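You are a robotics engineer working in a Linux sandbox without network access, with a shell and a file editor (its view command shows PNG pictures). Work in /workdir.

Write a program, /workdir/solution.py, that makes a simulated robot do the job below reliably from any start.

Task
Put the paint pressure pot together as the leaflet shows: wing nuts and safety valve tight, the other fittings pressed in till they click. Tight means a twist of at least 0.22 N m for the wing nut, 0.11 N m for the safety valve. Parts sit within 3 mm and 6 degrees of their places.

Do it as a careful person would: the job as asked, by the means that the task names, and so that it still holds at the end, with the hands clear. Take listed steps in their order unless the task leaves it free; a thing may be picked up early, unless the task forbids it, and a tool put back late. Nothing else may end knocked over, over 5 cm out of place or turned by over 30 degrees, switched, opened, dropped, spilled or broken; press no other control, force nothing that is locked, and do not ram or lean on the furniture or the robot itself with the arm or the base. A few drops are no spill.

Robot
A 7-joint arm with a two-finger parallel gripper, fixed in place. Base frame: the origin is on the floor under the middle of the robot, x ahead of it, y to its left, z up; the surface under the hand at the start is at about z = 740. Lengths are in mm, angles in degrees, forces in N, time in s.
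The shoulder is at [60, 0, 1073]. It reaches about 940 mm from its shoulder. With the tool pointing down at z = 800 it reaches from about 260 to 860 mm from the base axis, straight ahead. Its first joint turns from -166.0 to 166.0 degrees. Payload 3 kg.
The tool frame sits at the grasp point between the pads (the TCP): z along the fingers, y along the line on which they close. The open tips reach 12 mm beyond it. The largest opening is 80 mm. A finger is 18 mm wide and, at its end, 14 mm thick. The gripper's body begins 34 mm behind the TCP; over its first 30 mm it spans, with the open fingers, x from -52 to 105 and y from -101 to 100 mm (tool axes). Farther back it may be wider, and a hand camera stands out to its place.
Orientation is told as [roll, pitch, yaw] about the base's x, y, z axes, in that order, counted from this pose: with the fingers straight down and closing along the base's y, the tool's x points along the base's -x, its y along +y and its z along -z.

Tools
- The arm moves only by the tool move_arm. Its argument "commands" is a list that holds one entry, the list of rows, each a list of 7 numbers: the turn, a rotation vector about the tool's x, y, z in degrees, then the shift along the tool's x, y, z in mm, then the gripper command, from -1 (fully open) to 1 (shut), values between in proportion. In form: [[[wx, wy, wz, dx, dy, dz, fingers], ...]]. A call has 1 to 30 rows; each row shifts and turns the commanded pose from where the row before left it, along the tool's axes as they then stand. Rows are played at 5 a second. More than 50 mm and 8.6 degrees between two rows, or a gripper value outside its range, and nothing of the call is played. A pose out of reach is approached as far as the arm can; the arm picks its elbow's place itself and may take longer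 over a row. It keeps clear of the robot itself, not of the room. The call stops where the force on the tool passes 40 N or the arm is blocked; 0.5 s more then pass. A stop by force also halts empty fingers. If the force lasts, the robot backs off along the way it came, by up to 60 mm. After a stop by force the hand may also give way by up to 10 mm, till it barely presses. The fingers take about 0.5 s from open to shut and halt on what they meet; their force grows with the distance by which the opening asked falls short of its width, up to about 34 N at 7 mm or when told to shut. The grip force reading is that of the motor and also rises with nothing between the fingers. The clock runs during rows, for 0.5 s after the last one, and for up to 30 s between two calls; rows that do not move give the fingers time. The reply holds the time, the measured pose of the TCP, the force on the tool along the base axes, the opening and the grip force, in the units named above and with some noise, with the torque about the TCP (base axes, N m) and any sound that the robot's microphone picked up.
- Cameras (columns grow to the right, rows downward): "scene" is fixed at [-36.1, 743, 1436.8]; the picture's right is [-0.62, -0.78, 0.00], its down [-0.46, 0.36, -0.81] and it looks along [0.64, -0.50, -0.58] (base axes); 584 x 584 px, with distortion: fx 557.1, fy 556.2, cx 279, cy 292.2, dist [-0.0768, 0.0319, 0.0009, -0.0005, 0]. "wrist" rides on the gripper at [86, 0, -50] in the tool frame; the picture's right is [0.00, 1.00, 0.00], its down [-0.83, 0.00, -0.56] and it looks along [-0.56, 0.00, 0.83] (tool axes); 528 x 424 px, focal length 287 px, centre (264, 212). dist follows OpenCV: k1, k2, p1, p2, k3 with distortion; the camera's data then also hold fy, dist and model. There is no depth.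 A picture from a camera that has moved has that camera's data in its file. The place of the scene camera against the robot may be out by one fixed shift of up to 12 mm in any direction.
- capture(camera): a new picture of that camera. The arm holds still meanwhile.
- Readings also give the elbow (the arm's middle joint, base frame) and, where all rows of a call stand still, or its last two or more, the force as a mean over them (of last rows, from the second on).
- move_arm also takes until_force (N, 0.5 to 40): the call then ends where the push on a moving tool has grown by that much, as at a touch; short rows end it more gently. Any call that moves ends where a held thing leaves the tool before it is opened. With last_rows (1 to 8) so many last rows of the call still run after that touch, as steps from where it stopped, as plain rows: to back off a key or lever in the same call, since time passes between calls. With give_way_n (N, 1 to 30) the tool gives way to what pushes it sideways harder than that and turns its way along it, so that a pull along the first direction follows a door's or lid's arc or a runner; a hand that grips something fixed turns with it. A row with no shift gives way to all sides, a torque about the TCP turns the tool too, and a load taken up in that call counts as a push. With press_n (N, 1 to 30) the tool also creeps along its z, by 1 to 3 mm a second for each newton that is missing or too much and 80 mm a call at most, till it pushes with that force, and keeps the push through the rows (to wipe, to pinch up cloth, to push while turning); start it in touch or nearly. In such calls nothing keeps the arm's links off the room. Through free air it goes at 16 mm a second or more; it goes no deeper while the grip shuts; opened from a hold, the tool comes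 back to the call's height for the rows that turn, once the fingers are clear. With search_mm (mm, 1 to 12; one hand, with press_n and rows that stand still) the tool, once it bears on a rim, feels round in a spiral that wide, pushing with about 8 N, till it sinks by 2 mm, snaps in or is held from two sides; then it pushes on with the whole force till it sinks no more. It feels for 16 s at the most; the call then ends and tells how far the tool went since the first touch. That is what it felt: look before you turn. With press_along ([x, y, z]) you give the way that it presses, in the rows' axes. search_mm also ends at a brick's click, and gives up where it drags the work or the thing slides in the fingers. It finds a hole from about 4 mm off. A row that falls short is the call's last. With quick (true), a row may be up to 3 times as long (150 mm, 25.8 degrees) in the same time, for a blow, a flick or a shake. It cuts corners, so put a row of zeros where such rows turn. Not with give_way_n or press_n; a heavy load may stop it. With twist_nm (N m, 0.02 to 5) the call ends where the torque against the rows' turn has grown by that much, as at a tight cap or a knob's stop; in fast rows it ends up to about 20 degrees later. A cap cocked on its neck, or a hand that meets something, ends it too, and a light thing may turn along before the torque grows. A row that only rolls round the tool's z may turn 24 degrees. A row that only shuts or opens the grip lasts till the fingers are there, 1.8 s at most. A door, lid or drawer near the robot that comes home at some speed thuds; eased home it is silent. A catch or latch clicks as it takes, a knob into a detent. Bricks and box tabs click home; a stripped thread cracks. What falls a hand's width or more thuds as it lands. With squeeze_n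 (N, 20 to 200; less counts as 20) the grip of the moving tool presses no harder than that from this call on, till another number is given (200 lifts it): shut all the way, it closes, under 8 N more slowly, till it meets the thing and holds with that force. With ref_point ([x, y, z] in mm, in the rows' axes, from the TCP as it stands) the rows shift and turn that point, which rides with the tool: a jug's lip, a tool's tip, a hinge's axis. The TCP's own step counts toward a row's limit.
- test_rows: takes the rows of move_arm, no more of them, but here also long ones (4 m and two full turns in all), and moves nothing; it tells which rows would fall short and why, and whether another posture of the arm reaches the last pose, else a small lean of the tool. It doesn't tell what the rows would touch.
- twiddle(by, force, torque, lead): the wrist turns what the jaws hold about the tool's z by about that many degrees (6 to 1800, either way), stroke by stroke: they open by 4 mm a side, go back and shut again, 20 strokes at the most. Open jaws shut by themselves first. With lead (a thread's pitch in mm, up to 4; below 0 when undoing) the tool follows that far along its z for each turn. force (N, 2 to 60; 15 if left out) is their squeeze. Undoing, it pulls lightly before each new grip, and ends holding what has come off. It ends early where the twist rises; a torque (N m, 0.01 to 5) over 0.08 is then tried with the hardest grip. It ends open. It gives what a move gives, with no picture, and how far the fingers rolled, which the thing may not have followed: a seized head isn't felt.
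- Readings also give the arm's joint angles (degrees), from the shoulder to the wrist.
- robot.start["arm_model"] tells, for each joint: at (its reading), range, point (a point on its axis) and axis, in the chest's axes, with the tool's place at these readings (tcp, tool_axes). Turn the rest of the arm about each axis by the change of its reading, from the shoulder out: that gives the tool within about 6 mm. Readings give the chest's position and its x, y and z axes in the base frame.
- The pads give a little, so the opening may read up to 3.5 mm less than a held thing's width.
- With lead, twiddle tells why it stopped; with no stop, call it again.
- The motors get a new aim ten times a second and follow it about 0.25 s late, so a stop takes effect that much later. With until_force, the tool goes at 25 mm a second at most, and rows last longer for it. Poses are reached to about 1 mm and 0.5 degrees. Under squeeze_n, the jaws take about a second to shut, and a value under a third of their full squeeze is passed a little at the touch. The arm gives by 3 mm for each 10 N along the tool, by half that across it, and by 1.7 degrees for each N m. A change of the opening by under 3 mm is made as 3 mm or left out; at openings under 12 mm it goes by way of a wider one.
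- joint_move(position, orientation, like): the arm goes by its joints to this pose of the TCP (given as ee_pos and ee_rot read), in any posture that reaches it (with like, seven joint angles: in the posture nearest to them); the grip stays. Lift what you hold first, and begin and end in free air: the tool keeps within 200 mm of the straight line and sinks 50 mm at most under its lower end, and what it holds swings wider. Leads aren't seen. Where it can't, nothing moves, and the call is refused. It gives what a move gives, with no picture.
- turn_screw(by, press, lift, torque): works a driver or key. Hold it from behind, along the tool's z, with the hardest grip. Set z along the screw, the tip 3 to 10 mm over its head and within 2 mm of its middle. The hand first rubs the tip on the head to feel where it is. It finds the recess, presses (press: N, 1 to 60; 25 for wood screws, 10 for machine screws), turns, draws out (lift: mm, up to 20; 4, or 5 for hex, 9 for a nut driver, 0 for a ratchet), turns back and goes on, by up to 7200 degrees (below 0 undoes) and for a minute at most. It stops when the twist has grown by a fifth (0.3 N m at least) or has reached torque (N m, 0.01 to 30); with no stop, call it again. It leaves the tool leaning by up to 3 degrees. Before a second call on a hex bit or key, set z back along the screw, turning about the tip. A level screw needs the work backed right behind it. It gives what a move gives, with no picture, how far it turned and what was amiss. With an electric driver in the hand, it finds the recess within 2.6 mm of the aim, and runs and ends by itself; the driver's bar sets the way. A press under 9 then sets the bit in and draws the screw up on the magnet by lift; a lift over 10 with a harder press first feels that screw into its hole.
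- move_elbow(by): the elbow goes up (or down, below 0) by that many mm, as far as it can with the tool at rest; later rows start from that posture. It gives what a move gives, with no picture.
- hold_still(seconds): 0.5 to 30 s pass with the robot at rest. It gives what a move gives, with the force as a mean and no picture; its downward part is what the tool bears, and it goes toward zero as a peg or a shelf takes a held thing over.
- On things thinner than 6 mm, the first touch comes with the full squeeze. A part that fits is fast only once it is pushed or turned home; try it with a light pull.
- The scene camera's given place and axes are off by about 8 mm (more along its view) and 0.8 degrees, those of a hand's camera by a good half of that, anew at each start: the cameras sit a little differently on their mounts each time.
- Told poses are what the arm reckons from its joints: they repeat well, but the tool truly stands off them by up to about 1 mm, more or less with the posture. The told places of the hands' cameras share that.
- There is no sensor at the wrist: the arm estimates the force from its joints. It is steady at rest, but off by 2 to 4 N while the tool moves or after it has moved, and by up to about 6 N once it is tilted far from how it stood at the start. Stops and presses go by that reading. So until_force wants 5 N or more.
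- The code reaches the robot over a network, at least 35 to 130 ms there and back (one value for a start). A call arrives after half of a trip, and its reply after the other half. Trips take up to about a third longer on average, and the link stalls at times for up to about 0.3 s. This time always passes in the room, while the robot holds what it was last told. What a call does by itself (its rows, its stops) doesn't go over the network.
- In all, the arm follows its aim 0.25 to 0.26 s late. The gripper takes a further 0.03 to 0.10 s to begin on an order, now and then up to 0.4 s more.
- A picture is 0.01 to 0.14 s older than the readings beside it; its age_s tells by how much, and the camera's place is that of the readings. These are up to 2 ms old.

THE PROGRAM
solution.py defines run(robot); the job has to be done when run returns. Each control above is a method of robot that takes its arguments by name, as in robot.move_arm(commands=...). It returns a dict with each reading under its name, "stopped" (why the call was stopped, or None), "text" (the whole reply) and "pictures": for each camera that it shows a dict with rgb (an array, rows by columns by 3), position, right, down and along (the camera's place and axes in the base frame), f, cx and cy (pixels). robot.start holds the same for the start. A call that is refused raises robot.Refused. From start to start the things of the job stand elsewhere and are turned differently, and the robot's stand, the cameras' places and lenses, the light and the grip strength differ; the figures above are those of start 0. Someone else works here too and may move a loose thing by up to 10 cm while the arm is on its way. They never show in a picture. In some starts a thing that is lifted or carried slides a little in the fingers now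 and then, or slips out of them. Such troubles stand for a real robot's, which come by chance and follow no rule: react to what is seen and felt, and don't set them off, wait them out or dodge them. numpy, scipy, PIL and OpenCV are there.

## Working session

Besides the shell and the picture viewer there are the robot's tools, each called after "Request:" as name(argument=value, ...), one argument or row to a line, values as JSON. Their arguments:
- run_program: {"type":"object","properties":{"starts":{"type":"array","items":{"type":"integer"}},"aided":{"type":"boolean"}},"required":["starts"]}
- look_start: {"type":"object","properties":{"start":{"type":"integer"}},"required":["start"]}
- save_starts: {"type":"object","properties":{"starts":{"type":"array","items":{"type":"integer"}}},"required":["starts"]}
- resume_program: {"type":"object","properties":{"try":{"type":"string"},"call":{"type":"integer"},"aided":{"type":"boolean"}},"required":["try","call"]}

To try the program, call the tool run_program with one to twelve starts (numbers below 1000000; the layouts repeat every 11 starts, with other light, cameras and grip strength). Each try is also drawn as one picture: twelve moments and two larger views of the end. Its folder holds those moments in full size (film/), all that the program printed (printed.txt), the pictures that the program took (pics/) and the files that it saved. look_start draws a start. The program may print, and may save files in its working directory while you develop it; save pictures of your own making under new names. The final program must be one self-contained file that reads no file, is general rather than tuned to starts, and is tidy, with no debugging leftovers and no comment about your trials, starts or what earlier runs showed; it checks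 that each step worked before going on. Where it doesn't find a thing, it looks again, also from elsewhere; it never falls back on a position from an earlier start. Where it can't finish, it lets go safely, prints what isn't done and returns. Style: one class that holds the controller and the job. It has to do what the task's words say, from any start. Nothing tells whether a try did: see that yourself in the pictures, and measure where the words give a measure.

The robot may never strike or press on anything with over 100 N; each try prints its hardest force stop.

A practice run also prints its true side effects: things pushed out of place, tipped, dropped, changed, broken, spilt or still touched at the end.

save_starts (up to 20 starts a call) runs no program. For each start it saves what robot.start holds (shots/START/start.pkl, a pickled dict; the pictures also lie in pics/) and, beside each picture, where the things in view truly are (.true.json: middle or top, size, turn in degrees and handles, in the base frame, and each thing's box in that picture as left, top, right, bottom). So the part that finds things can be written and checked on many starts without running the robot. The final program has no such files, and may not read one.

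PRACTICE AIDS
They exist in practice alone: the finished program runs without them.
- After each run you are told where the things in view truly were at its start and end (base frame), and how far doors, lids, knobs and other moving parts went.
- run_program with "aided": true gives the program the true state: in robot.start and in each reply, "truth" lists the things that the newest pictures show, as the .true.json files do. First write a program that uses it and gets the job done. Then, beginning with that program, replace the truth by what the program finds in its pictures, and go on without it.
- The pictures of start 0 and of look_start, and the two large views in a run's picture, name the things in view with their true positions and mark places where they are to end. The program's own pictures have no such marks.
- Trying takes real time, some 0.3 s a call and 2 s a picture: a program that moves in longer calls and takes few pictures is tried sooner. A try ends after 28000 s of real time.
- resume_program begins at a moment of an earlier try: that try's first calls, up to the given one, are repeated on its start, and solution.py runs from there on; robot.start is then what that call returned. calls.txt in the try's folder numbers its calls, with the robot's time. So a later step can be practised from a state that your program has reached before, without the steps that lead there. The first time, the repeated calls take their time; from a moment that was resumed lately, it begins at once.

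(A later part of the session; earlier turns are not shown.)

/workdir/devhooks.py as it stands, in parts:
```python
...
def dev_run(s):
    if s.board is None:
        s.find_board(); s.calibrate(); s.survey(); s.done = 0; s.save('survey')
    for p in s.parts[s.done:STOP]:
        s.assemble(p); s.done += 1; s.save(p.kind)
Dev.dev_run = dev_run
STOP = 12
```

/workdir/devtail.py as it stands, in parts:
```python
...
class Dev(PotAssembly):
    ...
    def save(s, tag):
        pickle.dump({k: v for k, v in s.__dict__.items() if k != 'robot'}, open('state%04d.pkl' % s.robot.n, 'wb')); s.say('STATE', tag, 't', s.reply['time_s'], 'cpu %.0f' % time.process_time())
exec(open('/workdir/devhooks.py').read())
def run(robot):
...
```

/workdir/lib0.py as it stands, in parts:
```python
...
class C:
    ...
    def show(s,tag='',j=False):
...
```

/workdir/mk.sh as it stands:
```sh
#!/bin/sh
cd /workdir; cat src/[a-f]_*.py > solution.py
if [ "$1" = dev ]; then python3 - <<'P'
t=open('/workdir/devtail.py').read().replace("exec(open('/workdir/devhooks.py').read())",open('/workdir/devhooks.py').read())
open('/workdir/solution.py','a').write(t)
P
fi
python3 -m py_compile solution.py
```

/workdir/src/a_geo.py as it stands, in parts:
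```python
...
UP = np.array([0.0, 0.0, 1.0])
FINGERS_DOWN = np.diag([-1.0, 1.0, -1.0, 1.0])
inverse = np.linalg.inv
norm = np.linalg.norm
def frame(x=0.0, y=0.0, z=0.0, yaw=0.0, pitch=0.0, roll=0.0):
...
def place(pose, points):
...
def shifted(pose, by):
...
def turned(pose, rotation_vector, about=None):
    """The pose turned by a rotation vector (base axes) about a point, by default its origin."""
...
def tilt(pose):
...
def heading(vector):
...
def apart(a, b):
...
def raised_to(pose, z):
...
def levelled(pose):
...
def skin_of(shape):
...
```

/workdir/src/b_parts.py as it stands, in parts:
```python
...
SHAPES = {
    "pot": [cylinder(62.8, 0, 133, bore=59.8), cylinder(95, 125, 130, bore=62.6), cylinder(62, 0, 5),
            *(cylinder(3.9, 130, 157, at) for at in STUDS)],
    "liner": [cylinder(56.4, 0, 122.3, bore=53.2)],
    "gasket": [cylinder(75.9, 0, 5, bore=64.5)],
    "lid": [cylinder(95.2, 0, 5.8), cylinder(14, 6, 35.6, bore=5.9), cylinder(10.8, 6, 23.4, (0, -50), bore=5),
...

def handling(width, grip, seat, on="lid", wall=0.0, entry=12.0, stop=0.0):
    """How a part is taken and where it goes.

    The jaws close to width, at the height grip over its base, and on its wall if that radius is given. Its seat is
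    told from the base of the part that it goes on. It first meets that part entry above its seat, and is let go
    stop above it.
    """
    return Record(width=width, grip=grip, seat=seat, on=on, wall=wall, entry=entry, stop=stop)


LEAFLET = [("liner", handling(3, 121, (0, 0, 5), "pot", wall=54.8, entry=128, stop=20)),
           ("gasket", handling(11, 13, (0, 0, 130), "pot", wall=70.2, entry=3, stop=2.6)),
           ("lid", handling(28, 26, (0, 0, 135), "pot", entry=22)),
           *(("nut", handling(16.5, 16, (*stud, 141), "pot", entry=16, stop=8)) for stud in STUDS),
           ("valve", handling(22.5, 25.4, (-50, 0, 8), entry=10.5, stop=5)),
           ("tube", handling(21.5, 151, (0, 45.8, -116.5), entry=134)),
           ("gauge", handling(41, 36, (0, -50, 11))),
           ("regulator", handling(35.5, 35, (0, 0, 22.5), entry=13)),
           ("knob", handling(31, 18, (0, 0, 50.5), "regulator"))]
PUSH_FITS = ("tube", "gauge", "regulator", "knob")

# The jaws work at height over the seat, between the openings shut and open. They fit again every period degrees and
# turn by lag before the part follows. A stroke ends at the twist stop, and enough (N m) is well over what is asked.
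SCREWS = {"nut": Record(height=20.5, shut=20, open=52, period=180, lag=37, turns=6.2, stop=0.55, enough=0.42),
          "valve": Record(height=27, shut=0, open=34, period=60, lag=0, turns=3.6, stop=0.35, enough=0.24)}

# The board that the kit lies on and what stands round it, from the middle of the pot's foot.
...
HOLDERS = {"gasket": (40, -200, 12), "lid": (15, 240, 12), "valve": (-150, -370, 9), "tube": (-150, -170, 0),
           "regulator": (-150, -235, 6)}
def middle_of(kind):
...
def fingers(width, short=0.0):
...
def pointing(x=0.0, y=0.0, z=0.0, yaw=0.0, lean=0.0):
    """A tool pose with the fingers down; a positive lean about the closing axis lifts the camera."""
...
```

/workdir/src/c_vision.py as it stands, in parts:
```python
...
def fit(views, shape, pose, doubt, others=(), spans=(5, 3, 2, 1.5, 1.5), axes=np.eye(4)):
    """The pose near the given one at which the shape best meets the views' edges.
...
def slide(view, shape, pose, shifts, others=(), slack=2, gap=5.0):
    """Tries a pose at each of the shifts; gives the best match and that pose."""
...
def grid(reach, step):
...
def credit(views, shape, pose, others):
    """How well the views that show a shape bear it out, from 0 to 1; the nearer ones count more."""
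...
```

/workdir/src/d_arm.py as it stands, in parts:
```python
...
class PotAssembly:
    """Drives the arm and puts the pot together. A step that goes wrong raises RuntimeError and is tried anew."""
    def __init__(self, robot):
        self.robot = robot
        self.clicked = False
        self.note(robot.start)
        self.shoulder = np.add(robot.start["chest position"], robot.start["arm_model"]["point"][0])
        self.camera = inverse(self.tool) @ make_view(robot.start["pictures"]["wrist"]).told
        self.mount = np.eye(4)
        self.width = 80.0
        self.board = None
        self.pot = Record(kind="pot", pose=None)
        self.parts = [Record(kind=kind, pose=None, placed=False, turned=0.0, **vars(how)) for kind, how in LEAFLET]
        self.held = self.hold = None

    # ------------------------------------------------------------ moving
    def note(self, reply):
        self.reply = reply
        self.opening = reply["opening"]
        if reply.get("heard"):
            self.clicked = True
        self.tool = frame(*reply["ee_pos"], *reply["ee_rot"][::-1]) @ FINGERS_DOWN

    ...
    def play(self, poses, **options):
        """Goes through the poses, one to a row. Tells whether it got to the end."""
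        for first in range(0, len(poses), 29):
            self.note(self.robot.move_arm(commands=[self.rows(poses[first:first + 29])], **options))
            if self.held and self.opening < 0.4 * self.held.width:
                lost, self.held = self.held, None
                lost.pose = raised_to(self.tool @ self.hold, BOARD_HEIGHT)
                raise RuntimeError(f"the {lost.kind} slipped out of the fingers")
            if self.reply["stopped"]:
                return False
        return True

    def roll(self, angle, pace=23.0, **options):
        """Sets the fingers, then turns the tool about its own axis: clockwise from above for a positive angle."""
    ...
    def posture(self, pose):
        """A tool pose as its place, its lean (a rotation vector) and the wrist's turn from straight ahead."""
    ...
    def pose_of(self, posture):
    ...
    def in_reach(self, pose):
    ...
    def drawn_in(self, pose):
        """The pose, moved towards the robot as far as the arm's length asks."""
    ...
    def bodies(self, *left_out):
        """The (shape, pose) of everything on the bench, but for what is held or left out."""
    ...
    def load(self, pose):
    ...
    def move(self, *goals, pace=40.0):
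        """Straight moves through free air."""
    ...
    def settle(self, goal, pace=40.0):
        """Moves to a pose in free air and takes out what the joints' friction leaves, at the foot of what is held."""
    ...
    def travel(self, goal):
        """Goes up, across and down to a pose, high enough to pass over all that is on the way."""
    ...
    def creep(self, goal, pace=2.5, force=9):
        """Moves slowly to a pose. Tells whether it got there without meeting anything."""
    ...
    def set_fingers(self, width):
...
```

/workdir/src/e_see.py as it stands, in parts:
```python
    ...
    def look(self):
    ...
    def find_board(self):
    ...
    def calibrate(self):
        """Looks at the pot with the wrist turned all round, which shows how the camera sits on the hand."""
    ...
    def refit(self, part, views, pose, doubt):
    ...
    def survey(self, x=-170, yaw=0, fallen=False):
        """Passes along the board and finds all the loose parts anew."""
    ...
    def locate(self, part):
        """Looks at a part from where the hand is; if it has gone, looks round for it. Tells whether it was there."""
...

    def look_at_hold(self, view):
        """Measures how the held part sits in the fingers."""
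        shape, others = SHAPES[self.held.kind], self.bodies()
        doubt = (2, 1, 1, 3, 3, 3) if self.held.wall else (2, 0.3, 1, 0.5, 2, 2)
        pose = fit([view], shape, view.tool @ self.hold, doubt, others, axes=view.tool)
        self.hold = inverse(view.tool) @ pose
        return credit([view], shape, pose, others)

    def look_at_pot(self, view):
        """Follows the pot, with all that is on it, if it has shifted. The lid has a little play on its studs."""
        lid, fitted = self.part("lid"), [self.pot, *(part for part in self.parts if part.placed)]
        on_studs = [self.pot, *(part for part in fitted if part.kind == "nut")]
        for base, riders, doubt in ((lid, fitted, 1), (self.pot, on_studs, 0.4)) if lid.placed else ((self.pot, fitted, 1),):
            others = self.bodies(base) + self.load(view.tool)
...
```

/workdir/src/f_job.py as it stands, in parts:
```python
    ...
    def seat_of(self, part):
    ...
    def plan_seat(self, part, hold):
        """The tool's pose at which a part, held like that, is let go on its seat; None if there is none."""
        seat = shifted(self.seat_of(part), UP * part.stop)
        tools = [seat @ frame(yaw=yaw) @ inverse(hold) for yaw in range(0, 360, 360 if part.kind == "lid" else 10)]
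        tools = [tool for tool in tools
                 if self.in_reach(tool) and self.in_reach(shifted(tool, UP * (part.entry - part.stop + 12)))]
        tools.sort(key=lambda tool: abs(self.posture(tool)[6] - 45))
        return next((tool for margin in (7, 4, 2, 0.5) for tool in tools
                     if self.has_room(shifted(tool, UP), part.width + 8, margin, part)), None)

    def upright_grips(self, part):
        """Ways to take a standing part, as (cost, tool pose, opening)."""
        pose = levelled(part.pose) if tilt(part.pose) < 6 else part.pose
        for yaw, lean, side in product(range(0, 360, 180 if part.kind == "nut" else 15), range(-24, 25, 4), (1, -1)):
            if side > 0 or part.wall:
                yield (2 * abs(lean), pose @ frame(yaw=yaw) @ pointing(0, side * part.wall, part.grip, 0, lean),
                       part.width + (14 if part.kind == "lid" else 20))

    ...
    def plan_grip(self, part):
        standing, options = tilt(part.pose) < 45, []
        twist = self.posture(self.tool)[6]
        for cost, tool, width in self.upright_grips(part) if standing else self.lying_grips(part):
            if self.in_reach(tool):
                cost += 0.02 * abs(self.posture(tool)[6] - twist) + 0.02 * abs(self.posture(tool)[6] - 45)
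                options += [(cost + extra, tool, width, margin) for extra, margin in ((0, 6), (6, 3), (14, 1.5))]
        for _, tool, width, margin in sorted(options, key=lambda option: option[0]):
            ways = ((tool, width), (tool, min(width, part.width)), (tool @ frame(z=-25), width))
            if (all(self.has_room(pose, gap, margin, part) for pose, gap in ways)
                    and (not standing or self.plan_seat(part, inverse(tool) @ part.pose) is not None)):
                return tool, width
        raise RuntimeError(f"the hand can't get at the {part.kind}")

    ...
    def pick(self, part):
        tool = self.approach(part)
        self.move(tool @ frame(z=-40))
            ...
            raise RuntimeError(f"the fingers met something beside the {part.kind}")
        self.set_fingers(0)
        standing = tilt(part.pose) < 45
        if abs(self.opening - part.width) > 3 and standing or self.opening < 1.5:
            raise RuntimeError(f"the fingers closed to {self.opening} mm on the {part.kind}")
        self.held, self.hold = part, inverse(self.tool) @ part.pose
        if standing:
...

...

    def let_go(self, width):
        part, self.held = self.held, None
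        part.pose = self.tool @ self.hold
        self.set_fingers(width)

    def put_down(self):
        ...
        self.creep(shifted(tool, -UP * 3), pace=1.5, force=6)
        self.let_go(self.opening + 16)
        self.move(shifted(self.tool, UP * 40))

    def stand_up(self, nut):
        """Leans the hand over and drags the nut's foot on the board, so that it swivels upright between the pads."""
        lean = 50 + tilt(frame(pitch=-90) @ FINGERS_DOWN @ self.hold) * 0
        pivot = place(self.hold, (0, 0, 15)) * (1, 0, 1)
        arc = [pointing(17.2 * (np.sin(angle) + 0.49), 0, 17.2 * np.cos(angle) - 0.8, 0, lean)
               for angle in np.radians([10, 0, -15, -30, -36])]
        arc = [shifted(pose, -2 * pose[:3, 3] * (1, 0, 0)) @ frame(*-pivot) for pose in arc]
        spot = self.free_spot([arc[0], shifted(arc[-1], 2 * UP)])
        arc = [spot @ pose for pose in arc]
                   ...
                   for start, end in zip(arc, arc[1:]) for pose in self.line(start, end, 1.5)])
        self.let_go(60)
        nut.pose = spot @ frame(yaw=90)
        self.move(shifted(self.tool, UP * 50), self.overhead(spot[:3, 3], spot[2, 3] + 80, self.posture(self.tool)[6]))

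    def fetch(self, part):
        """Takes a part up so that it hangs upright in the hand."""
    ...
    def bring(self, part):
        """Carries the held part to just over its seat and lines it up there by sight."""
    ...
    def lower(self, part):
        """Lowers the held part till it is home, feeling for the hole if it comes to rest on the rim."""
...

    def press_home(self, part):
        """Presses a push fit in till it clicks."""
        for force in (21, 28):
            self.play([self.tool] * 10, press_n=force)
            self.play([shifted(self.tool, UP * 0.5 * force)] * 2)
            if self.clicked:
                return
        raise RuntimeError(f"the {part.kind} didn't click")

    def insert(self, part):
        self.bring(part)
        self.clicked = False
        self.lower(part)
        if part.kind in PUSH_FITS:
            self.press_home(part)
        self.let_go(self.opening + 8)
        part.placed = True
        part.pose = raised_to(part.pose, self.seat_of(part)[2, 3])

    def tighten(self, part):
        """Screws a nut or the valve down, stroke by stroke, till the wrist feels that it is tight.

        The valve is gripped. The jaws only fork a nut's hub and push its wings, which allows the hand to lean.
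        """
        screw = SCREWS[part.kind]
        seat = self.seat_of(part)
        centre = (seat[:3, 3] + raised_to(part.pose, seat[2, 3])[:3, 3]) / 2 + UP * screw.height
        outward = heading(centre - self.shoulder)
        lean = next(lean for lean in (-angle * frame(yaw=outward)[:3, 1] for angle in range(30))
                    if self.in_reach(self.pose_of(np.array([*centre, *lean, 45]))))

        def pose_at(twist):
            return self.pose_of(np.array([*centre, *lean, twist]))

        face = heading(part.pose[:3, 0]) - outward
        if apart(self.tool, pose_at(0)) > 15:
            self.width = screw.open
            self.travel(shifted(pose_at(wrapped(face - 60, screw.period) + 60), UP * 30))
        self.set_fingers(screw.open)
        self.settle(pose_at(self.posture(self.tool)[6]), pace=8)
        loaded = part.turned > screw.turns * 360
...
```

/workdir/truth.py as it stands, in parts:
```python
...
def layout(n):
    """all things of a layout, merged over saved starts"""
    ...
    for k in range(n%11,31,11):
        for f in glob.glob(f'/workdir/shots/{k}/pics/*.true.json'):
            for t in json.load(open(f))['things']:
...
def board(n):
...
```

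```bash
cd /workdir; python3 - <<'E'
def edit(p, *pairs):
    p='/workdir/'+p; s=open(p).read()
    for a,b in pairs:
        assert s.count(a)==1,(p,a,s.count(a))
        s=s.replace(a,b)
    open(p,'w').write(s)
edit('src/b_parts.py',
('''def handling(width, grip, seat, on="lid", wall=0.0, entry=12.0, stop=0.0):
    """How a part is taken and where it goes.

    The jaws close to width, at the height grip over its base, and on its wall if that radius is given. Its seat is
    told from the base of the part that it goes on. It first meets that part entry above its seat, and is let go
    stop above it.
    """
    return Record(width=width, grip=grip, seat=seat, on=on, wall=wall, entry=entry, stop=stop)
''','''def handling(width, grip, seat, on="lid", spare=20.0, wall=0.0, entry=12.0, stop=0.0):
    """How a part is taken and where it goes.

    The jaws come with spare room (below 0: they spread inside it) and hold it at the opening width, at the height
    grip over its base, and on its wall if that radius is given. Its seat is told from the base of the part that it
    goes on. It first meets that part entry above its seat, and is let go stop above it.
    """
    return Record(width=width, grip=grip, seat=seat, on=on, spare=spare, wall=wall, entry=entry, stop=stop,
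                  shut=0.0 if spare > 0 else 80.0)
'''),
('handling(3, 121, (0, 0, 5), "pot", wall=54.8, entry=128, stop=20)','handling(77.5, 122, (0, 0, 5), "pot", spare=-24, entry=128)'),
('handling(28, 26, (0, 0, 135), "pot", entry=22)','handling(28, 26, (0, 0, 135), "pot", spare=14, entry=22)'),
('''handling(21.5, 151, (0, 45.8, -116.5), entry=134)''','''handling(21.5, 151, (0, 45.8, -117), entry=134.5)'''),
('handling(41, 36, (0, -50, 11))','handling(41, 36, (0, -50, 10), entry=13)'),
('handling(35.5, 35, (0, 0, 22.5), entry=13)','handling(35.5, 35, (0, 0, 21.7), entry=14)'),
('handling(31, 18, (0, 0, 50.5), "regulator")','handling(31, 18, (0, 0, 50.8), "regulator")'),
('''# The jaws work at height over the seat, between the openings shut and open. They fit again every period degrees and
# turn by lag before the part follows. A stroke ends at the twist stop, and enough (N m) is well over what is asked.
SCREWS = {"nut": Record(height=20.5, shut=20, open=52, period=180, lag=37, turns=6.2, stop=0.55, enough=0.42),
          "valve": Record(height=27, shut=0, open=34, period=60, lag=0, turns=3.6, stop=0.35, enough=0.24)}
''','''# The jaws work at height over the seat, between the openings shut and open. They fit at phase from the part's x axis
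# and again every period degrees, and turn by lag before the part follows. It goes down in about travel degrees.
# A stroke ends at the twist stop (N m); the twist that is enough is twice the one asked for.
SCREWS = {"nut": Record(height=20.5, shut=20, open=52, phase=0, period=180, lag=37, travel=2200, stop=0.55, enough=0.44),
          "valve": Record(height=27, shut=0, open=34, phase=0, period=60, lag=0, travel=1150, stop=0.35, enough=0.22)}
'''))
edit('src/d_arm.py',
('''        if reply.get("heard"):
            self.clicked = True
''','''        self.clicked |= any(sound in str(reply.get("heard")) for sound in ("snap", "click"))
'''),
('''            if self.held and self.opening < 0.4 * self.held.width:
''','''            if self.held and abs(self.opening - self.held.shut) < 0.35 * abs(self.held.width - self.held.shut):
'''))
edit('src/e_see.py',
('''    def look_at_hold(self, view):
        """Measures how the held part sits in the fingers."""
        shape, others = SHAPES[self.held.kind], self.bodies()
        doubt = (2, 1, 1, 3, 3, 3) if self.held.wall else (2, 0.3, 1, 0.5, 2, 2)
        pose = fit([view], shape, view.tool @ self.hold, doubt, others, axes=view.tool)
        self.hold = inverse(view.tool) @ pose
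        return credit([view], shape, pose, others)
''','''    def look_at_hold(self, view):
        """Measures how the held part sits in the fingers; between the pads it can slide and swivel."""
        shape, others, thought = SHAPES[self.held.kind], self.bodies(), view.tool @ self.hold
        doubt = (2, 0.4, 1, 1, 3, 1) if self.held.wall else (2, 0.1, 1, 0.3, 2, 1)
        shifts = grid(14, 1.5)[:, (0, 2, 1)] @ view.tool[:3, :3].T
        tries = [slide(view, shape, turned(thought, angle * view.tool[:3, 1], view.tool[:3, 3]), shifts, others, gap=3)
                 for angle in range(-30, 31, 5)]
        starts = [thought, *(pose for _, pose in sorted(tries, key=lambda found: -found[0])[:3])]
        poses = [fit([view], shape, pose, doubt, others, axes=view.tool) for pose in starts]
        scores = [credit([view], shape, pose, others) - 0.04 * (index > 0) for index, pose in enumerate(poses)]
        self.hold = inverse(view.tool) @ poses[int(np.argmax(scores))]
        return max(scores)
'''))
edit('src/f_job.py',
('part.width + 8, margin, part)), None)','part.width + 0.4 * part.spare, margin, part)), None)'),
('''                       part.width + (14 if part.kind == "lid" else 20))''','''                       part.width + part.spare)'''),
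('(tool, min(width, part.width))','(tool, part.width)'),
('''        self.set_fingers(0)
        standing = tilt(part.pose) < 45
        if abs(self.opening - part.width) > 3 and standing or self.opening < 1.5:
            raise RuntimeError(f"the fingers closed to {self.opening} mm on the {part.kind}")
''','''        wide, standing = self.width, tilt(part.pose) < 45
        self.set_fingers(part.shut)
        if abs(self.opening - part.width) > 3 and standing or abs(self.opening - part.shut) < 0.9:
            self.set_fingers(wide)
            raise RuntimeError(f"the fingers missed the {part.kind}")
'''),
('''    def let_go(self, width):
        part, self.held = self.held, None
        part.pose = self.tool @ self.hold
        self.set_fingers(width)
''','''    def let_go(self, share):
        """Frees the held part, by that share of the fingers' spare room."""
        part, self.held = self.held, None
        part.pose = self.tool @ self.hold
        self.set_fingers(self.opening + share * part.spare)
'''),
('self.let_go(self.opening + 16)','self.let_go(0.8)'),
('self.let_go(60)','self.let_go(1)'),
('self.let_go(self.opening + 8)','self.let_go(0.4)'),
('''        lean = 50 + tilt(frame(pitch=-90) @ FINGERS_DOWN @ self.hold) * 0
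        pivot = place(self.hold, (0, 0, 15)) * (1, 0, 1)
        arc = [pointing(17.2 * (np.sin(angle) + 0.49), 0, 17.2 * np.cos(angle) - 0.8, 0, lean)
               for angle in np.radians([10, 0, -15, -30, -36])]
        arc = [shifted(pose, -2 * pose[:3, 3] * (1, 0, 0)) @ frame(*-pivot) for pose in arc]
''','''        pivot = place(self.hold, (0, 0, 15)) * (1, 0, 1)
        arc = [pointing(17.2 * np.sin(angle) - 8.4, 0, 17.2 * np.cos(angle) - 0.8, lean=50) @ frame(*-pivot)
               for angle in np.radians([-10, 0, 15, 30, 36])]
'''),
('''        nut.pose = spot @ frame(yaw=90)
''','''        nut.pose = spot @ frame(10, yaw=90)
'''))
s=open('src/f_job.py').read()
a=s.index('    def press_home')
s=s[:a]+'''    def press_home(self, part):
        """Presses a push fit in till it clicks, or till it stands a light pull."""
        for force in (21, 28):
            self.play([self.tool] * 10, press_n=force, press_along=(-UP @ self.tool[:3, :3]).tolist())
            self.play([shifted(self.tool, UP * 0.5 * force)] * 2)
            if self.clicked or not self.creep(shifted(self.tool, UP * 7), pace=1.2, force=7):
                return
        raise RuntimeError(f"the {part.kind} doesn't click")

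    def insert(self, part):
        self.bring(part)
        self.clicked = False
        self.lower(part)
        if part.kind in PUSH_FITS:
            self.press_home(part)
        self.let_go(0.4)
        part.placed, part.turned = True, 0.0
        part.pose = raised_to(part.pose, self.seat_of(part)[2, 3])

    def feel_twist(self, screw, rest):
        """Turns on by small steps till the twist is enough. Gives the twist that goes when the fingers open."""
        for _ in range(5):
            self.roll(4)
            torque = self.reply["wrist_torque"][2]
            if torque - rest > 1.4 * screw.enough:
                break
        self.set_fingers(screw.open)
        return torque - self.reply["wrist_torque"][2]

    def tighten(self, part):
        """Screws a nut or the valve down, stroke by stroke, till the wrist feels that it is tight.

        The valve is gripped. The jaws only fork a nut's hub and push its wings, which allows the hand to lean.
        """
        screw, seat = SCREWS[part.kind], self.seat_of(part)
        base = (seat[:3, 3] + raised_to(part.pose, seat[2, 3])[:3, 3]) / 2
        outward = heading(base - self.shoulder)
        middle = next(posture for posture in (np.array([*base + UP * screw.height, *-lean * frame(yaw=outward)[:3, 1], 45])
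                                              for lean in range(30)) if self.in_reach(self.pose_of(posture)))

        def pose_at(twist):
            return self.pose_of(np.append(middle[:6], twist))

        face = heading(part.pose[:3, 0]) + screw.phase - outward
        if apart(self.tool, pose_at(0)) > 15:
            self.width = screw.open
            self.travel(shifted(pose_at(face + screw.period * ((185 - face) // screw.period)), UP * 30))
        self.set_fingers(screw.open)
        self.settle(pose_at(self.posture(self.tool)[6]), pace=8)
        for _ in range(24):
            first = face + screw.period * ((185 - face) // screw.period)
            self.roll(self.posture(self.tool)[6] - first)
            rest, self.width = self.reply["wrist_torque"][2], screw.shut
            pace = 23 if part.turned < screw.travel - 420 else 11 if part.turned < screw.travel - 60 else 5
            self.roll(min(first + 78, 28 * pace), pace, twist_nm=screw.stop)
            loaded = self.reply["stopped"] or self.reply["wrist_torque"][2] - rest > screw.enough
            torque = self.feel_twist(screw, rest) if loaded else 0.0
            twist, self.width = self.posture(self.tool)[6], screw.open
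            face = min(first, twist + screw.lag)
            part.turned += first - face
            part.pose = frame(*base, face + outward - screw.phase)
            if torque > screw.enough:
                part.turned = max(part.turned, screw.travel)
                return torque
            if loaded:
                self.settle(pose_at(twist))
        raise RuntimeError(f"the {part.kind} doesn't get tight")

    def inspect(self, part):
        """Lifts the hand off a fitted part and looks at it. Gives how clearly it shows and its pose on the seat."""
        self.move(self.drawn_in(shifted(self.tool, UP * 55)), pace=20)
        view = self.look()
        self.look_at_pot(view)
        yaws = {"nut": (0, -15, 15), "valve": (0, -20, 20)}.get(part.kind, (0,))
        score, pose = max((self.refit(part, [view], part.pose @ frame(yaw=yaw), (2, 2, 2, 1, 1, 5)) for yaw in yaws),
                          key=lambda pair: pair[0])
        if score > 0.4:
            part.pose = raised_to(levelled(pose), self.seat_of(part)[2, 3])
        return score, pose

    def assemble(self, part):
        if not part.placed:
            if self.held is not part:
                self.fetch(part)
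            self.insert(part)
        if part.kind in SCREWS:
            self.tighten(part)
        self.inspect(part)

    def recover(self):
        """Gets the hand off whatever it may be touching."""
        self.creep(self.drawn_in(shifted(self.tool, UP * 40)), pace=5, force=12)

    def persist(self, step, *arguments):
        """Tries a step till it works, five times at the most."""
        for left in range(4, -1, -1):
            try:
                return step(*arguments)
            except (RuntimeError, self.robot.Refused) as trouble:
                print(f"Trouble: {trouble}")
                self.recover()
                if not left:
                    raise

    def run(self):
        self.find_board()
        self.calibrate()
        self.survey()
        for part in self.steps:
            self.persist(self.assemble, part)


def run(robot):
    PotAssembly(robot).run()
'''
open('src/f_job.py','w').write(s)
edit('src/d_arm.py',('''        self.held = self.hold = None
''','''        self.steps = [*self.parts[:7], *self.parts[3:]]  # the nuts get a second round once all four are on
        self.held = self.hold = None
'''))
edit('src/b_parts.py',('shut=0, open=34, phase=0','shut=0, open=34, phase=30'))
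edit('devhooks.py',('''    for p in s.parts[s.done:STOP]:
        s.assemble(p); s.done += 1; s.save(p.kind)''','''    for p in s.steps[s.done:STOP]:
        s.persist(s.assemble, p); s.done += 1; s.save(p.kind)'''),('STOP = 12','STOP = 16'))
E
cat > mock.py <<'E'
"""planning only: can every part be taken and seated in every layout?"""
import glob,pickle,sys,time
for f in sorted(glob.glob('/workdir/src/[a-f]_*.py')): exec(compile(open(f).read(),f,'exec'))
np.set_printoptions(precision=0,suppress=True,linewidth=170)
import truth as TR
NAMES = dict(pot='pressure pot', liner='pot liner', gasket='lid gasket', lid='pot lid', nut='wing nut', valve='safety valve',
             tube='pickup tube', gauge='pressure gauge', regulator='air regulator', knob='regulator knob')
def truepose(kind,t):
    P=skin_of(SHAPES[kind]); m=(P.min(0)+P.max(0))/2
    R=frame(yaw=t['yaw']+(0 if kind=='nut' else 90),roll=t['tilt'] if kind=='nut' else 0)
    return shifted(R,np.array(t['centre'])-R[:3,:3]@m)
class R: Refused=KeyError
def job(n):
    r=R(); r.start=pickle.load(open(f'shots/{n}/start.pkl','rb')); s=PotAssembly(r)
    c,yaw,_=TR.board(n); s.board=s.pot.pose=frame(*c,752,yaw); T=TR.layout(n); nuts=[t for t in T if t['name']=='wing nut']
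    for p in s.parts:
        if p.kind in HOLDERS: p.pose=s.board@frame(*HOLDERS[p.kind])
        else:
            L=[nuts.pop()] if p.kind=='nut' and nuts else [t for t in T if t['name']==NAMES[p.kind] and p.kind!='nut']
            p.pose=truepose(p.kind,L[0]) if L else None
    return s
if __name__=='__main__':
  for n in map(int,sys.argv[1:]):
    s=job(n); out=[]
    for p in s.parts:
        if p.pose is None: out.append(p.kind+' ?'); continue
        t0=time.time()
        try:
            tool,w=s.plan_grip(p); txt='%s l%.0f'%(p.kind,norm(s.posture(tool)[3:6]))
            if tilt(p.pose)>45:
                h=inverse(tool)@p.pose; txt+=' direct' if h[0,2]>0.8 and place(h,(0,0,12))[0]<0 else ' RELAY'
                p.pose=s.board@frame(-110,240,0,30); tool,w=s.plan_grip(p); txt+=' l%.0f'%norm(s.posture(tool)[3:6])
            st=s.plan_seat(p,inverse(tool)@p.pose); txt+=' tw%.0f'%s.posture(st)[6]
        except RuntimeError as e: txt='FAIL '+str(e)
        if time.time()-t0>2: txt+=' %.0fs'%(time.time()-t0)
        out.append(txt); p.pose=s.seat_of(p); p.placed=True
    print(n,'; '.join(out),flush=True)
E
python3 mock.py 0 1 2 3 4 5 > /tmp/a.txt 2>&1 & python3 mock.py 6 7 8 9 10; wait; cat /tmp/a.txt
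```

```text
Traceback (most recent call last):
  File "/workdir/mock.py", line 3, in <module>
    for f in sorted(glob.glob('/workdir/src/[a-f]_*.py')): exec(compile(open(f).read(),f,'exec'))
                                                                ~~~~~~~^^^^^^^^^^^^^^^^^^^^^^^^^
  File "/workdir/src/e_see.py", line 4
    def look(self):
IndentationError: unexpected indentTraceback (most recent call last):
  File "/workdir/mock.py", line 3, in <module>
    for f in sorted(glob.glob('/workdir/src/[a-f]_*.py')): exec(compile(open(f).read(),f,'exec'))
                                                                ~~~~~~~^^^^^^^^^^^^^^^^^^^^^^^^^
  File "/workdir/src/e_see.py", line 4
    def look(self):
IndentationError: unexpected indent
```

```bash
cd /workdir; sed -i "s|^for f in sorted(glob.glob('/workdir/src/\[a-f\]_\*.py')): .*|exec(compile(''.join(open(f).read() for f in sorted(glob.glob('/workdir/src/[a-f]_*.py'))),'solution.py','exec'))|" mock.py; ./mk.sh dev; export OMP_NUM_THREADS=1; python3 mock.py 0 1 2 3 4 5 > /tmp/a.txt 2>&1 & OMP_NUM_THREADS=1 python3 mock.py 6 7 8 9 10; wait; cat /tmp/a.txt
```

```text
6 liner l0 tw67; gasket l0 tw55; lid l0 tw7; nut l0 direct l0 tw45; nut l0 tw47; nut l0 direct l0 tw46; nut l0 direct l0 tw38; valve l0 tw41; tube l0 tw48; gauge l0 tw46; regulator l0 tw42; knob l0 tw47
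7 liner l0 tw66; gasket l0 tw55; lid l0 tw66; nut l0 RELAY l0 tw44; nut l0 direct l0 tw47; nut l0 direct l0 tw46; nut l0 direct l0 tw37; valve l0 tw35; tube l0 tw47; gauge l0 tw41; regulator l0 tw41; knob l0 tw41
8 liner l0 tw56; gasket l0 tw51; lid l0 tw1; nut l15 RELAY l0 tw49; nut l0 direct l0 tw43; nut l0 direct l0 tw41; nut l0 direct l0 tw32; valve l0 tw30; tube l0 tw42; gauge l0 tw41; regulator l0 tw46; knob l0 tw46
9 liner l0 tw61; gasket l0 tw51; lid l0 tw61; FAIL the hand can't get at the nut; FAIL the hand can't get at the nut; FAIL the hand can't get at the nut; nut l0 direct l0 tw33; valve l0 tw30; tube l0 tw42; gauge l0 tw41; regulator l0 tw46; knob l0 tw41
10 liner l8 tw73; gasket l0 tw23; lid l16 tw53; nut l0 direct l0 tw47; nut l0 direct l4 tw27; nut l0 direct l0 tw47; nut l0 RELAY l8 tw19; valve l0 tw37; tube l0 tw49; gauge l0 tw42; regulator l0 tw43; knob l0 tw48
0 liner l0 tw62; gasket l0 tw18; lid l0 tw32; nut l0 direct l0 tw41; nut l0 direct l0 tw43; nut l0 direct l0 tw42; nut l0 direct l0 tw34; valve l0 tw36; tube l0 tw49; gauge l0 tw47; regulator l0 tw47; knob l0 tw47
1 liner l0 tw67; gasket l0 tw22; lid l0 tw-8; FAIL the hand can't get at the nut; nut l0 direct l0 tw47; nut l0 direct l0 tw46; nut l0 direct l0 tw38; valve l0 tw36; tube l0 tw43; gauge l0 tw41; regulator l0 tw47; knob l0 tw47
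2 liner l4 tw71; gasket l0 tw31; lid l0 tw41; nut l0 RELAY l0 tw41; nut l0 direct l0 tw41; nut l0 direct l0 tw41; nut l0 direct l0 tw42; valve l0 tw46; tube l0 tw43; gauge l0 tw45; regulator l0 tw46; knob l0 tw41
3 liner l0 tw62; gasket l0 tw51; lid l0 tw32; FAIL the hand can't get at the nut; nut l0 direct l0 tw43; nut l0 direct l0 tw42; nut l0 direct l0 tw34; valve l0 tw36; tube l0 tw44; gauge l0 tw47; regulator l0 tw47; knob l0 tw42
4 liner l16 tw68; gasket l0 tw52; lid l8 tw3; nut l0 direct l0 tw42; nut l0 direct l0 tw43; nut l0 direct l0 tw42; nut l0 direct l0 tw35; valve l0 tw37; tube l0 tw45; gauge l0 tw42; regulator l0 tw48; knob l0 tw48
5 liner l16 tw68; gasket l0 tw52; lid l0 tw18; nut l0 direct l0 tw42; nut l0 direct l0 tw44; nut l0 direct l0 tw43; nut l15 RELAY l0 tw35; valve l0 tw37; tube l0 tw45; gauge l0 tw42; regulator l0 tw48; knob l0 tw43
```

```bash
cd /workdir; cat > t9.py <<'E'
from mock import *
for n in range(11):
    s=job(n); print('L',n, [(place(inverse(s.board),place(p.pose,middle_of(p.kind))).round().astype(int).tolist(), round(tilt(p.pose)), round(heading((inverse(s.board)@p.pose)[:3,2]))) for p in s.parts if p.kind in('nut',) and p.pose is not None], '|', [(p.kind,place(inverse(s.board),place(p.pose,middle_of(p.kind))).round().astype(int).tolist()[:2]) for p in s.parts if p.kind in('liner','gauge','knob')])
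E
python3 t9.py
```

```text
L 0 [([-223, 463, -4], 90, -73), ([-134, 304, 8], 90, -17), ([-199, 308, 8], 90, 178), ([-210, 387, 8], 90, 162)] | [('liner', [70, -372]), ('gauge', [-213, -357]), ('knob', [-71, -190])]
L 1 [([-161, 71, 8], 90, -104), ([-130, 260, 8], 90, -81), ([-118, 305, 8], 90, 5), ([-69, 363, 8], 90, -75)] | [('liner', [-2, -418]), ('gauge', [-209, -243]), ('knob', [-229, -36])]
L 2 [([-220, 458, -2], 79, 25), ([-123, 338, 8], 90, 11), ([-198, 294, 8], 90, -22), ([-209, 378, 8], 90, 144)] | [('liner', [22, -390]), ('gauge', [-183, -109]), ('knob', [-213, 106])]
L 3 [([-206, 106, 8], 90, -74), ([-131, 269, 8], 90, 28), ([-111, 392, 8], 90, 5), ([-168, 356, 8], 90, 165)] | [('liner', [77, -399]), ('gauge', [-223, -316]), ('knob', [-141, 212])]
L 4 [([-188, -69, 8], 90, -173), ([-128, 293, 8], 90, -55), ([-201, 340, 8], 90, 105), ([-111, 389, 8], 90, -151)] | [('liner', [93, -448]), ('gauge', [-60, -409]), ('knob', [-210, 200])]
L 5 [([-199, 27, 8], 90, -141), ([-187, 265, 8], 90, -178), ([-153, 361, 8], 90, -73), ([-73, 397, 8], 90, 120)] | [('liner', [139, -374]), ('gauge', [-92, -460]), ('knob', [-208, -257])]
L 6 [([-214, 154, 8], 90, 89), ([-170, 250, 11], 0, 0), ([-178, 421, 8], 90, -100), ([-106, 383, 8], 90, 70)] | [('liner', [76, -374]), ('gauge', [-168, -79]), ('knob', [-203, 80])]
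L 7 [([-224, -41, -3], 84, 13), ([-117, 386, 8], 90, 9), ([-78, 408, 8], 90, 176), ([-192, 370, 8], 90, -166)] | [('liner', [104, -438]), ('gauge', [-84, -174]), ('knob', [-134, 148])]
L 8 [([-151, -92, 8], 90, 36), ([-103, 406, 8], 90, -174), ([-187, 352, 8], 90, -166), ([8, 391, 8], 90, -117)] | [('liner', [50, -469]), ('gauge', [-225, -181]), ('knob', [-201, 177])]
L 9 [([-201, 148, 8], 90, -4), ([-185, 407, 8], 90, -93), ([-111, 395, 8], 90, 99), ([-124, 273, 8], 90, 170)] | [('liner', [30, -475]), ('gauge', [-228, -183]), ('knob', [-123, 132])]
L 10 [([-154, 112, 8], 90, 80), ([-172, 412, 8], 90, 38), ([-102, 363, 8], 90, -93), ([-142, 303, 8], 90, 84)] | [('liner', [10, -400]), ('gauge', [-152, -426]), ('knob', [-175, -34])]
```

```bash
cd /workdir; ./mk.sh dev; cat > show.sh <<'E'
#!/bin/sh
# show.sh RUN [from [to]] : compact moves
awk -v a=${2:-0} -v b=${3:-99999} '{n=$1; if(n=="#"){n=substr($2,2,length($2)-2)}} n+0>=a && n+0<=b' runs/$1/moves.txt | sed -e 's/move //' -e "s/'twist_nm'/tw/" -e "s/'until_force'/uf/" -e 's/\[[-0-9, ]*\] *\({\|$\)/\1/' -e 's/stopped in //' -e "s/'stopped': //" | cut -c1-${W:-185}
E
cat > sum.sh <<'E'
#!/bin/sh
for r in "$@"; do echo "== $r"; grep 'TROUBLE\|inspect\|tighten\|put_down\|locate.*False\|survey ' $r/log.txt | grep -v STATE | sed -e 's/ (true.*//' -e 's/  */ /g' | cut -c1-${W:-130}; done
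E
chmod +x show.sh sum.sh
```

```text
(no output)
```

Request:
run_program(
  starts=[32,41],
  aided=true,
)

```text
start 32: the program ran to its end; ended at 375 s after 161 calls; force stops 0; side effects: none; picture: runs/026_start32/film.png
truly, at the start (base frame, mm): pot liner middle [816.0, -305.0, 813.0], turned -109.0 degrees; lid gasket middle [846.0, -105.0, 766.0], turned -90.0 degrees; pot lid middle [821.0, 335.0, 782.0], turned -90.0 degrees; wing nut middle [665.0, 397.0, 760.0], turned 174.0 degrees; wing nut middle [704.0, 457.0, 760.0], turned -3.0 degrees; wing nut middle [635.0, 507.0, 760.0], turned 128.0 degrees; wing nut middle [652.0, 207.0, 760.0], turned 170.0 degrees; pickup tube middle [656.0, -75.0, 837.0], turned -90.0 degrees; air regulator middle [656.0, -140.0, 789.0], turned -90.0 degrees; regulator knob middle [631.0, 61.0, 763.0], turned -24.0 degrees; pressure gauge middle [654.0, -331.0, 773.0], turned -60.0 degrees; safety valve middle [656.0, -275.0, 785.0], turned -90.0 degrees; pressure pot middle [806.0, 95.0, 831.0], turned -90.0 degrees; paint pot board middle [771.0, 95.0, 776.0], turned -90.0 degrees
truly, at the end (base frame, mm): wing nut middle [659.0, 398.0, 760.0], turned -163.0 degrees; wing nut middle [707.0, 457.0, 760.0], turned -3.0 degrees; wing nut middle [655.0, 207.0, 760.0], turned 170.0 degrees; pressure gauge middle [654.0, -331.0, 773.0], turned -61.0 degrees
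ipped out of the fingers
[157] TROUBLE in plan_grip the hand can't get at the nut
Trouble: the hand can't get at the nut
[158] TROUBLE in plan_grip the hand can't get at the nut
Trouble: the hand can't get at the nut
[159] TROUBLE in plan_grip the hand can't get at the nut
Trouble: the hand can't get at the nut
[160] TROUBLE in plan_grip the hand can't get at the nut
Trouble: the hand can't get at the nut
Traceback (most recent call last):
  File "solution.py", line 1224, in run
    try: job.dev_run()
         ~~~~~~~~~~~^^
  File "solution.py", line 1214, in dev_run
    s.persist(s.assemble, p); s.done += 1; s.save(p.kind)
    ~~~~~~~~~^^^^^^^^^^^^^^^
  File "solution.py", line 1118, in persist
    return step(*arguments)
  File "solution.py", line 1104, in assemble
    self.fetch(part)
    ~~~~~~~~~~^^^^^^
  File "solution.py", line 973, in fetch
    self.pick(part)
    ~~~~~~~~~^^^^^^
  File "solution.py", line 1187, in f
    try: r = base(s, *a, **k)
             ~~~~^^^^^^^^^^^^
  File "solution.py", line 904, in pick
    tool = self.approach(part)
  File "solution.py", line 895, in approach
    tool, self.width = self.plan_grip(part)
                       ~~~~~~~~~~~~~~^^^^^^
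  File "solution.py", line 1187, in f
    try: r = base(s, *a, **k)
             ~~~~^^^^^^^^^^^^
  File "solution.py", line 887, in plan_grip
    raise RuntimeError(f"the hand can't get at the {part.kind}")
RuntimeError: the hand can't get at the nut
Traceback (most recent call last):
  File "solution.py", line 1224, in run
    try: job.dev_run()
         ~~~~~~~~~~~^^
  File "solution.py", line 1214, in dev_run
    s.persist(s.assemble, p); s.done += 1; s.save(p.kind)
    ~~~~~~~~~^^^^^^^^^^^^^^^
  File "solution.py", line 1118, in persist
    return step(*arguments)
  File "solution.py", line 1104, in assemble
    self.fetch(part)
    ~~~~~~~~~~^^^^^^
  File "solution.py", line 973, in fetch
    self.pick(part)
    ~~~~~~~~~^^^^^^
  File "solution.py", line 1187, in f
    try: r = base(s, *a, **k)
             ~~~~^^^^^^^^^^^^
  File "solution.py", line 904, in pick
    tool = self.approach(part)
  File "solution.py", line 895, in approach
    tool, self.width = self.plan_grip(part)
                       ~~~~~~~~~~~~~~^^^^^^
  File "solution.py", line 1187, in f
    try: r = base(s, *a, **k)
             ~~~~^^^^^^^^^^^^
  File "solution.py", line 887, in plan_grip
    raise RuntimeError(f"the hand can't get at the {part.kind}")
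RuntimeError: the hand can't get at the nut

start 41: the program ran to its end; ended at 188 s after 89 calls; force stops 0; side effects: none; picture: runs/026_start41/film.png
truly, at the start (base frame, mm): pot liner middle [728.0, 199.0, 810.0], turned 2.0 degrees; lid gasket middle [531.0, 383.0, 766.0], turned -45.0 degrees; pot lid middle [202.0, 676.0, 782.0], turned -45.0 degrees; wing nut middle [90.0, 778.0, 760.0], turned 18.0 degrees; wing nut middle [-20.0, 613.0, 760.0], turned -31.0 degrees; wing nut middle [1.0, 710.0, 760.0], turned -39.0 degrees; wing nut middle [319.0, 324.0, 760.0], turned 171.0 degrees; pickup tube middle [375.0, 269.0, 837.0], turned -45.0 degrees; air regulator middle [421.0, 223.0, 789.0], turned -45.0 degrees; regulator knob middle [94.0, 479.0, 763.0], turned 165.0 degrees; pressure gauge middle [330.0, 208.0, 761.0], turned -38.0 degrees; safety valve middle [517.0, 128.0, 785.0], turned -45.0 degrees; pressure pot middle [361.0, 496.0, 831.0], turned -45.0 degrees
truly, at the end (base frame, mm): pot liner middle [359.0, 495.0, 818.0], turned 146.0 degrees; lid gasket middle [128.0, 484.0, 754.0], turned 53.0 degrees; pot lid middle [202.0, 676.0, 782.0], turned -45.0 degrees; wing nut middle [92.0, 779.0, 760.0], turned 18.0 degrees; wing nut middle [-18.0, 612.0, 760.0], turned -31.0 degrees; wing nut middle [3.0, 708.0, 760.0], turned -39.0 degrees; pickup tube middle [375.0, 270.0, 837.0], turned -45.0 degrees; regulator knob middle [94.0, 479.0, 763.0], turned 165.0 degrees; safety valve middle [517.0, 128.0, 785.0], turned -45.0 degrees; pressure pot middle [362.0, 496.0, 831.0], turned -45.0 degrees; paint pot board middle [337.0, 471.0, 776.0], turned -45.0 degrees
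ng the gasket can't be fitted as it is held
Trouble: the gasket can't be fitted as it is held
[82] TROUBLE in bring the gasket slipped out of the fingers
Trouble: the gasket slipped out of the fingers
[87] TROUBLE in plan_grip the hand can't get at the gasket
Trouble: the hand can't get at the gasket
[88] TROUBLE in plan_grip the hand can't get at the gasket
Trouble: the hand can't get at the gasket
Traceback (most recent call last):
  File "solution.py", line 1224, in run
    try: job.dev_run()
         ~~~~~~~~~~~^^
  File "solution.py", line 1214, in dev_run
    s.persist(s.assemble, p); s.done += 1; s.save(p.kind)
    ~~~~~~~~~^^^^^^^^^^^^^^^
  File "solution.py", line 1118, in persist
    return step(*arguments)
  File "solution.py", line 1104, in assemble
    self.fetch(part)
    ~~~~~~~~~~^^^^^^
  File "solution.py", line 973, in fetch
    self.pick(part)
    ~~~~~~~~~^^^^^^
  File "solution.py", line 1187, in f
    try: r = base(s, *a, **k)
             ~~~~^^^^^^^^^^^^
  File "solution.py", line 904, in pick
    tool = self.approach(part)
  File "solution.py", line 895, in approach
    tool, self.width = self.plan_grip(part)
                       ~~~~~~~~~~~~~~^^^^^^
  File "solution.py", line 1187, in f
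    try: r = base(s, *a, **k)
             ~~~~^^^^^^^^^^^^
  File "solution.py", line 887, in plan_grip
    raise RuntimeError(f"the hand can't get at the {part.kind}")
RuntimeError: the hand can't get at the gasket
Traceback (most recent call last):
  File "solution.py", line 1224, in run
    try: job.dev_run()
         ~~~~~~~~~~~^^
  File "solution.py", line 1214, in dev_run
    s.persist(s.assemble, p); s.done += 1; s.save(p.kind)
    ~~~~~~~~~^^^^^^^^^^^^^^^
  File "solution.py", line 1118, in persist
    return step(*arguments)
  File "solution.py", line 1104, in assemble
    self.fetch(part)
    ~~~~~~~~~~^^^^^^
  File "solution.py", line 973, in fetch
    self.pick(part)
    ~~~~~~~~~^^^^^^
  File "solution.py", line 1187, in f
    try: r = base(s, *a, **k)
             ~~~~^^^^^^^^^^^^
  File "solution.py", line 904, in pick
    tool = self.approach(part)
  File "solution.py", line 895, in approach
    tool, self.width = self.plan_grip(part)
                       ~~~~~~~~~~~~~~^^^^^^
  File "solution.py", line 1187, in f
    try: r = base(s, *a, **k)
             ~~~~^^^^^^^^^^^^
  File "solution.py", line 887, in plan_grip
    raise RuntimeError(f"the hand can't get at the {part.kind}")
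RuntimeError: the hand can't get at the gasket
```

```bash
cd /workdir; ./sum.sh runs/026*
```

```text
== runs/026_start32
[24] survey liner ([10.0, -400.0, -0.0], 0); gasket ([41.0, -200.0, 11.0], 0); lid ([15.0, 240.0, 12.0], 0); nut ([-180.0, 406.0, 
[42] inspect liner [-1.1 -0.7 -0.1] t0.1 y80.2 ERR [-0.4 -0.9 0.1]
[57] inspect gasket [-0.7 0.7 0.1] t0.1 y40.2 ERR [ 0.2 -1.5 0.6]
[72] inspect lid [-1.3 0.3 -0. ] t0.1 y-0.2 ERR [-0.5 -1.2 -0.2]
[141] tighten nut [747. 151.8 893. ] t0.0 y15.1 torque 0.68 turned 2205
[143] inspect nut [ 0.5 0.1 -0.9] t0.1 y19.0 ERR [-0.5 -0.9 -0.7]
[150] TROUBLE in pick the nut slipped out of the fingers
[157] locate nut False [706.8 466.6 761.4] t91.2 y-2.1 ERR [-0.7 -1.5 1.2]
[157] TROUBLE in plan_grip the hand can't get at the nut
[158] TROUBLE in plan_grip the hand can't get at the nut
[159] TROUBLE in plan_grip the hand can't get at the nut
[160] TROUBLE in plan_grip the hand can't get at the nut
== runs/026_start41
[24] survey liner ([51.0, -458.0, -0.0], 11); gasket ([40.0, -200.0, 12.0], 0); lid ([15.0, 240.0, 13.0], 0); nut ([-92.0, 408.0, 
[46] inspect liner [-1.7 0.9 -0.1] t0.3 y100.2 ERR [-0.8 -0.3 0.1]
[61] TROUBLE in lower the gasket doesn't go in
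[67] put_down
[67] TROUBLE in bring the gasket can't be fitted as it is held
[82] TROUBLE in bring the gasket slipped out of the fingers
[87] locate gasket False [126.9 484.2 751.1] t0.6 y-0.0 ERR [-1.1 0.1 -0.4]
[87] TROUBLE in plan_grip the hand can't get at the gasket
[88] TROUBLE in plan_grip the hand can't get at the gasket
```

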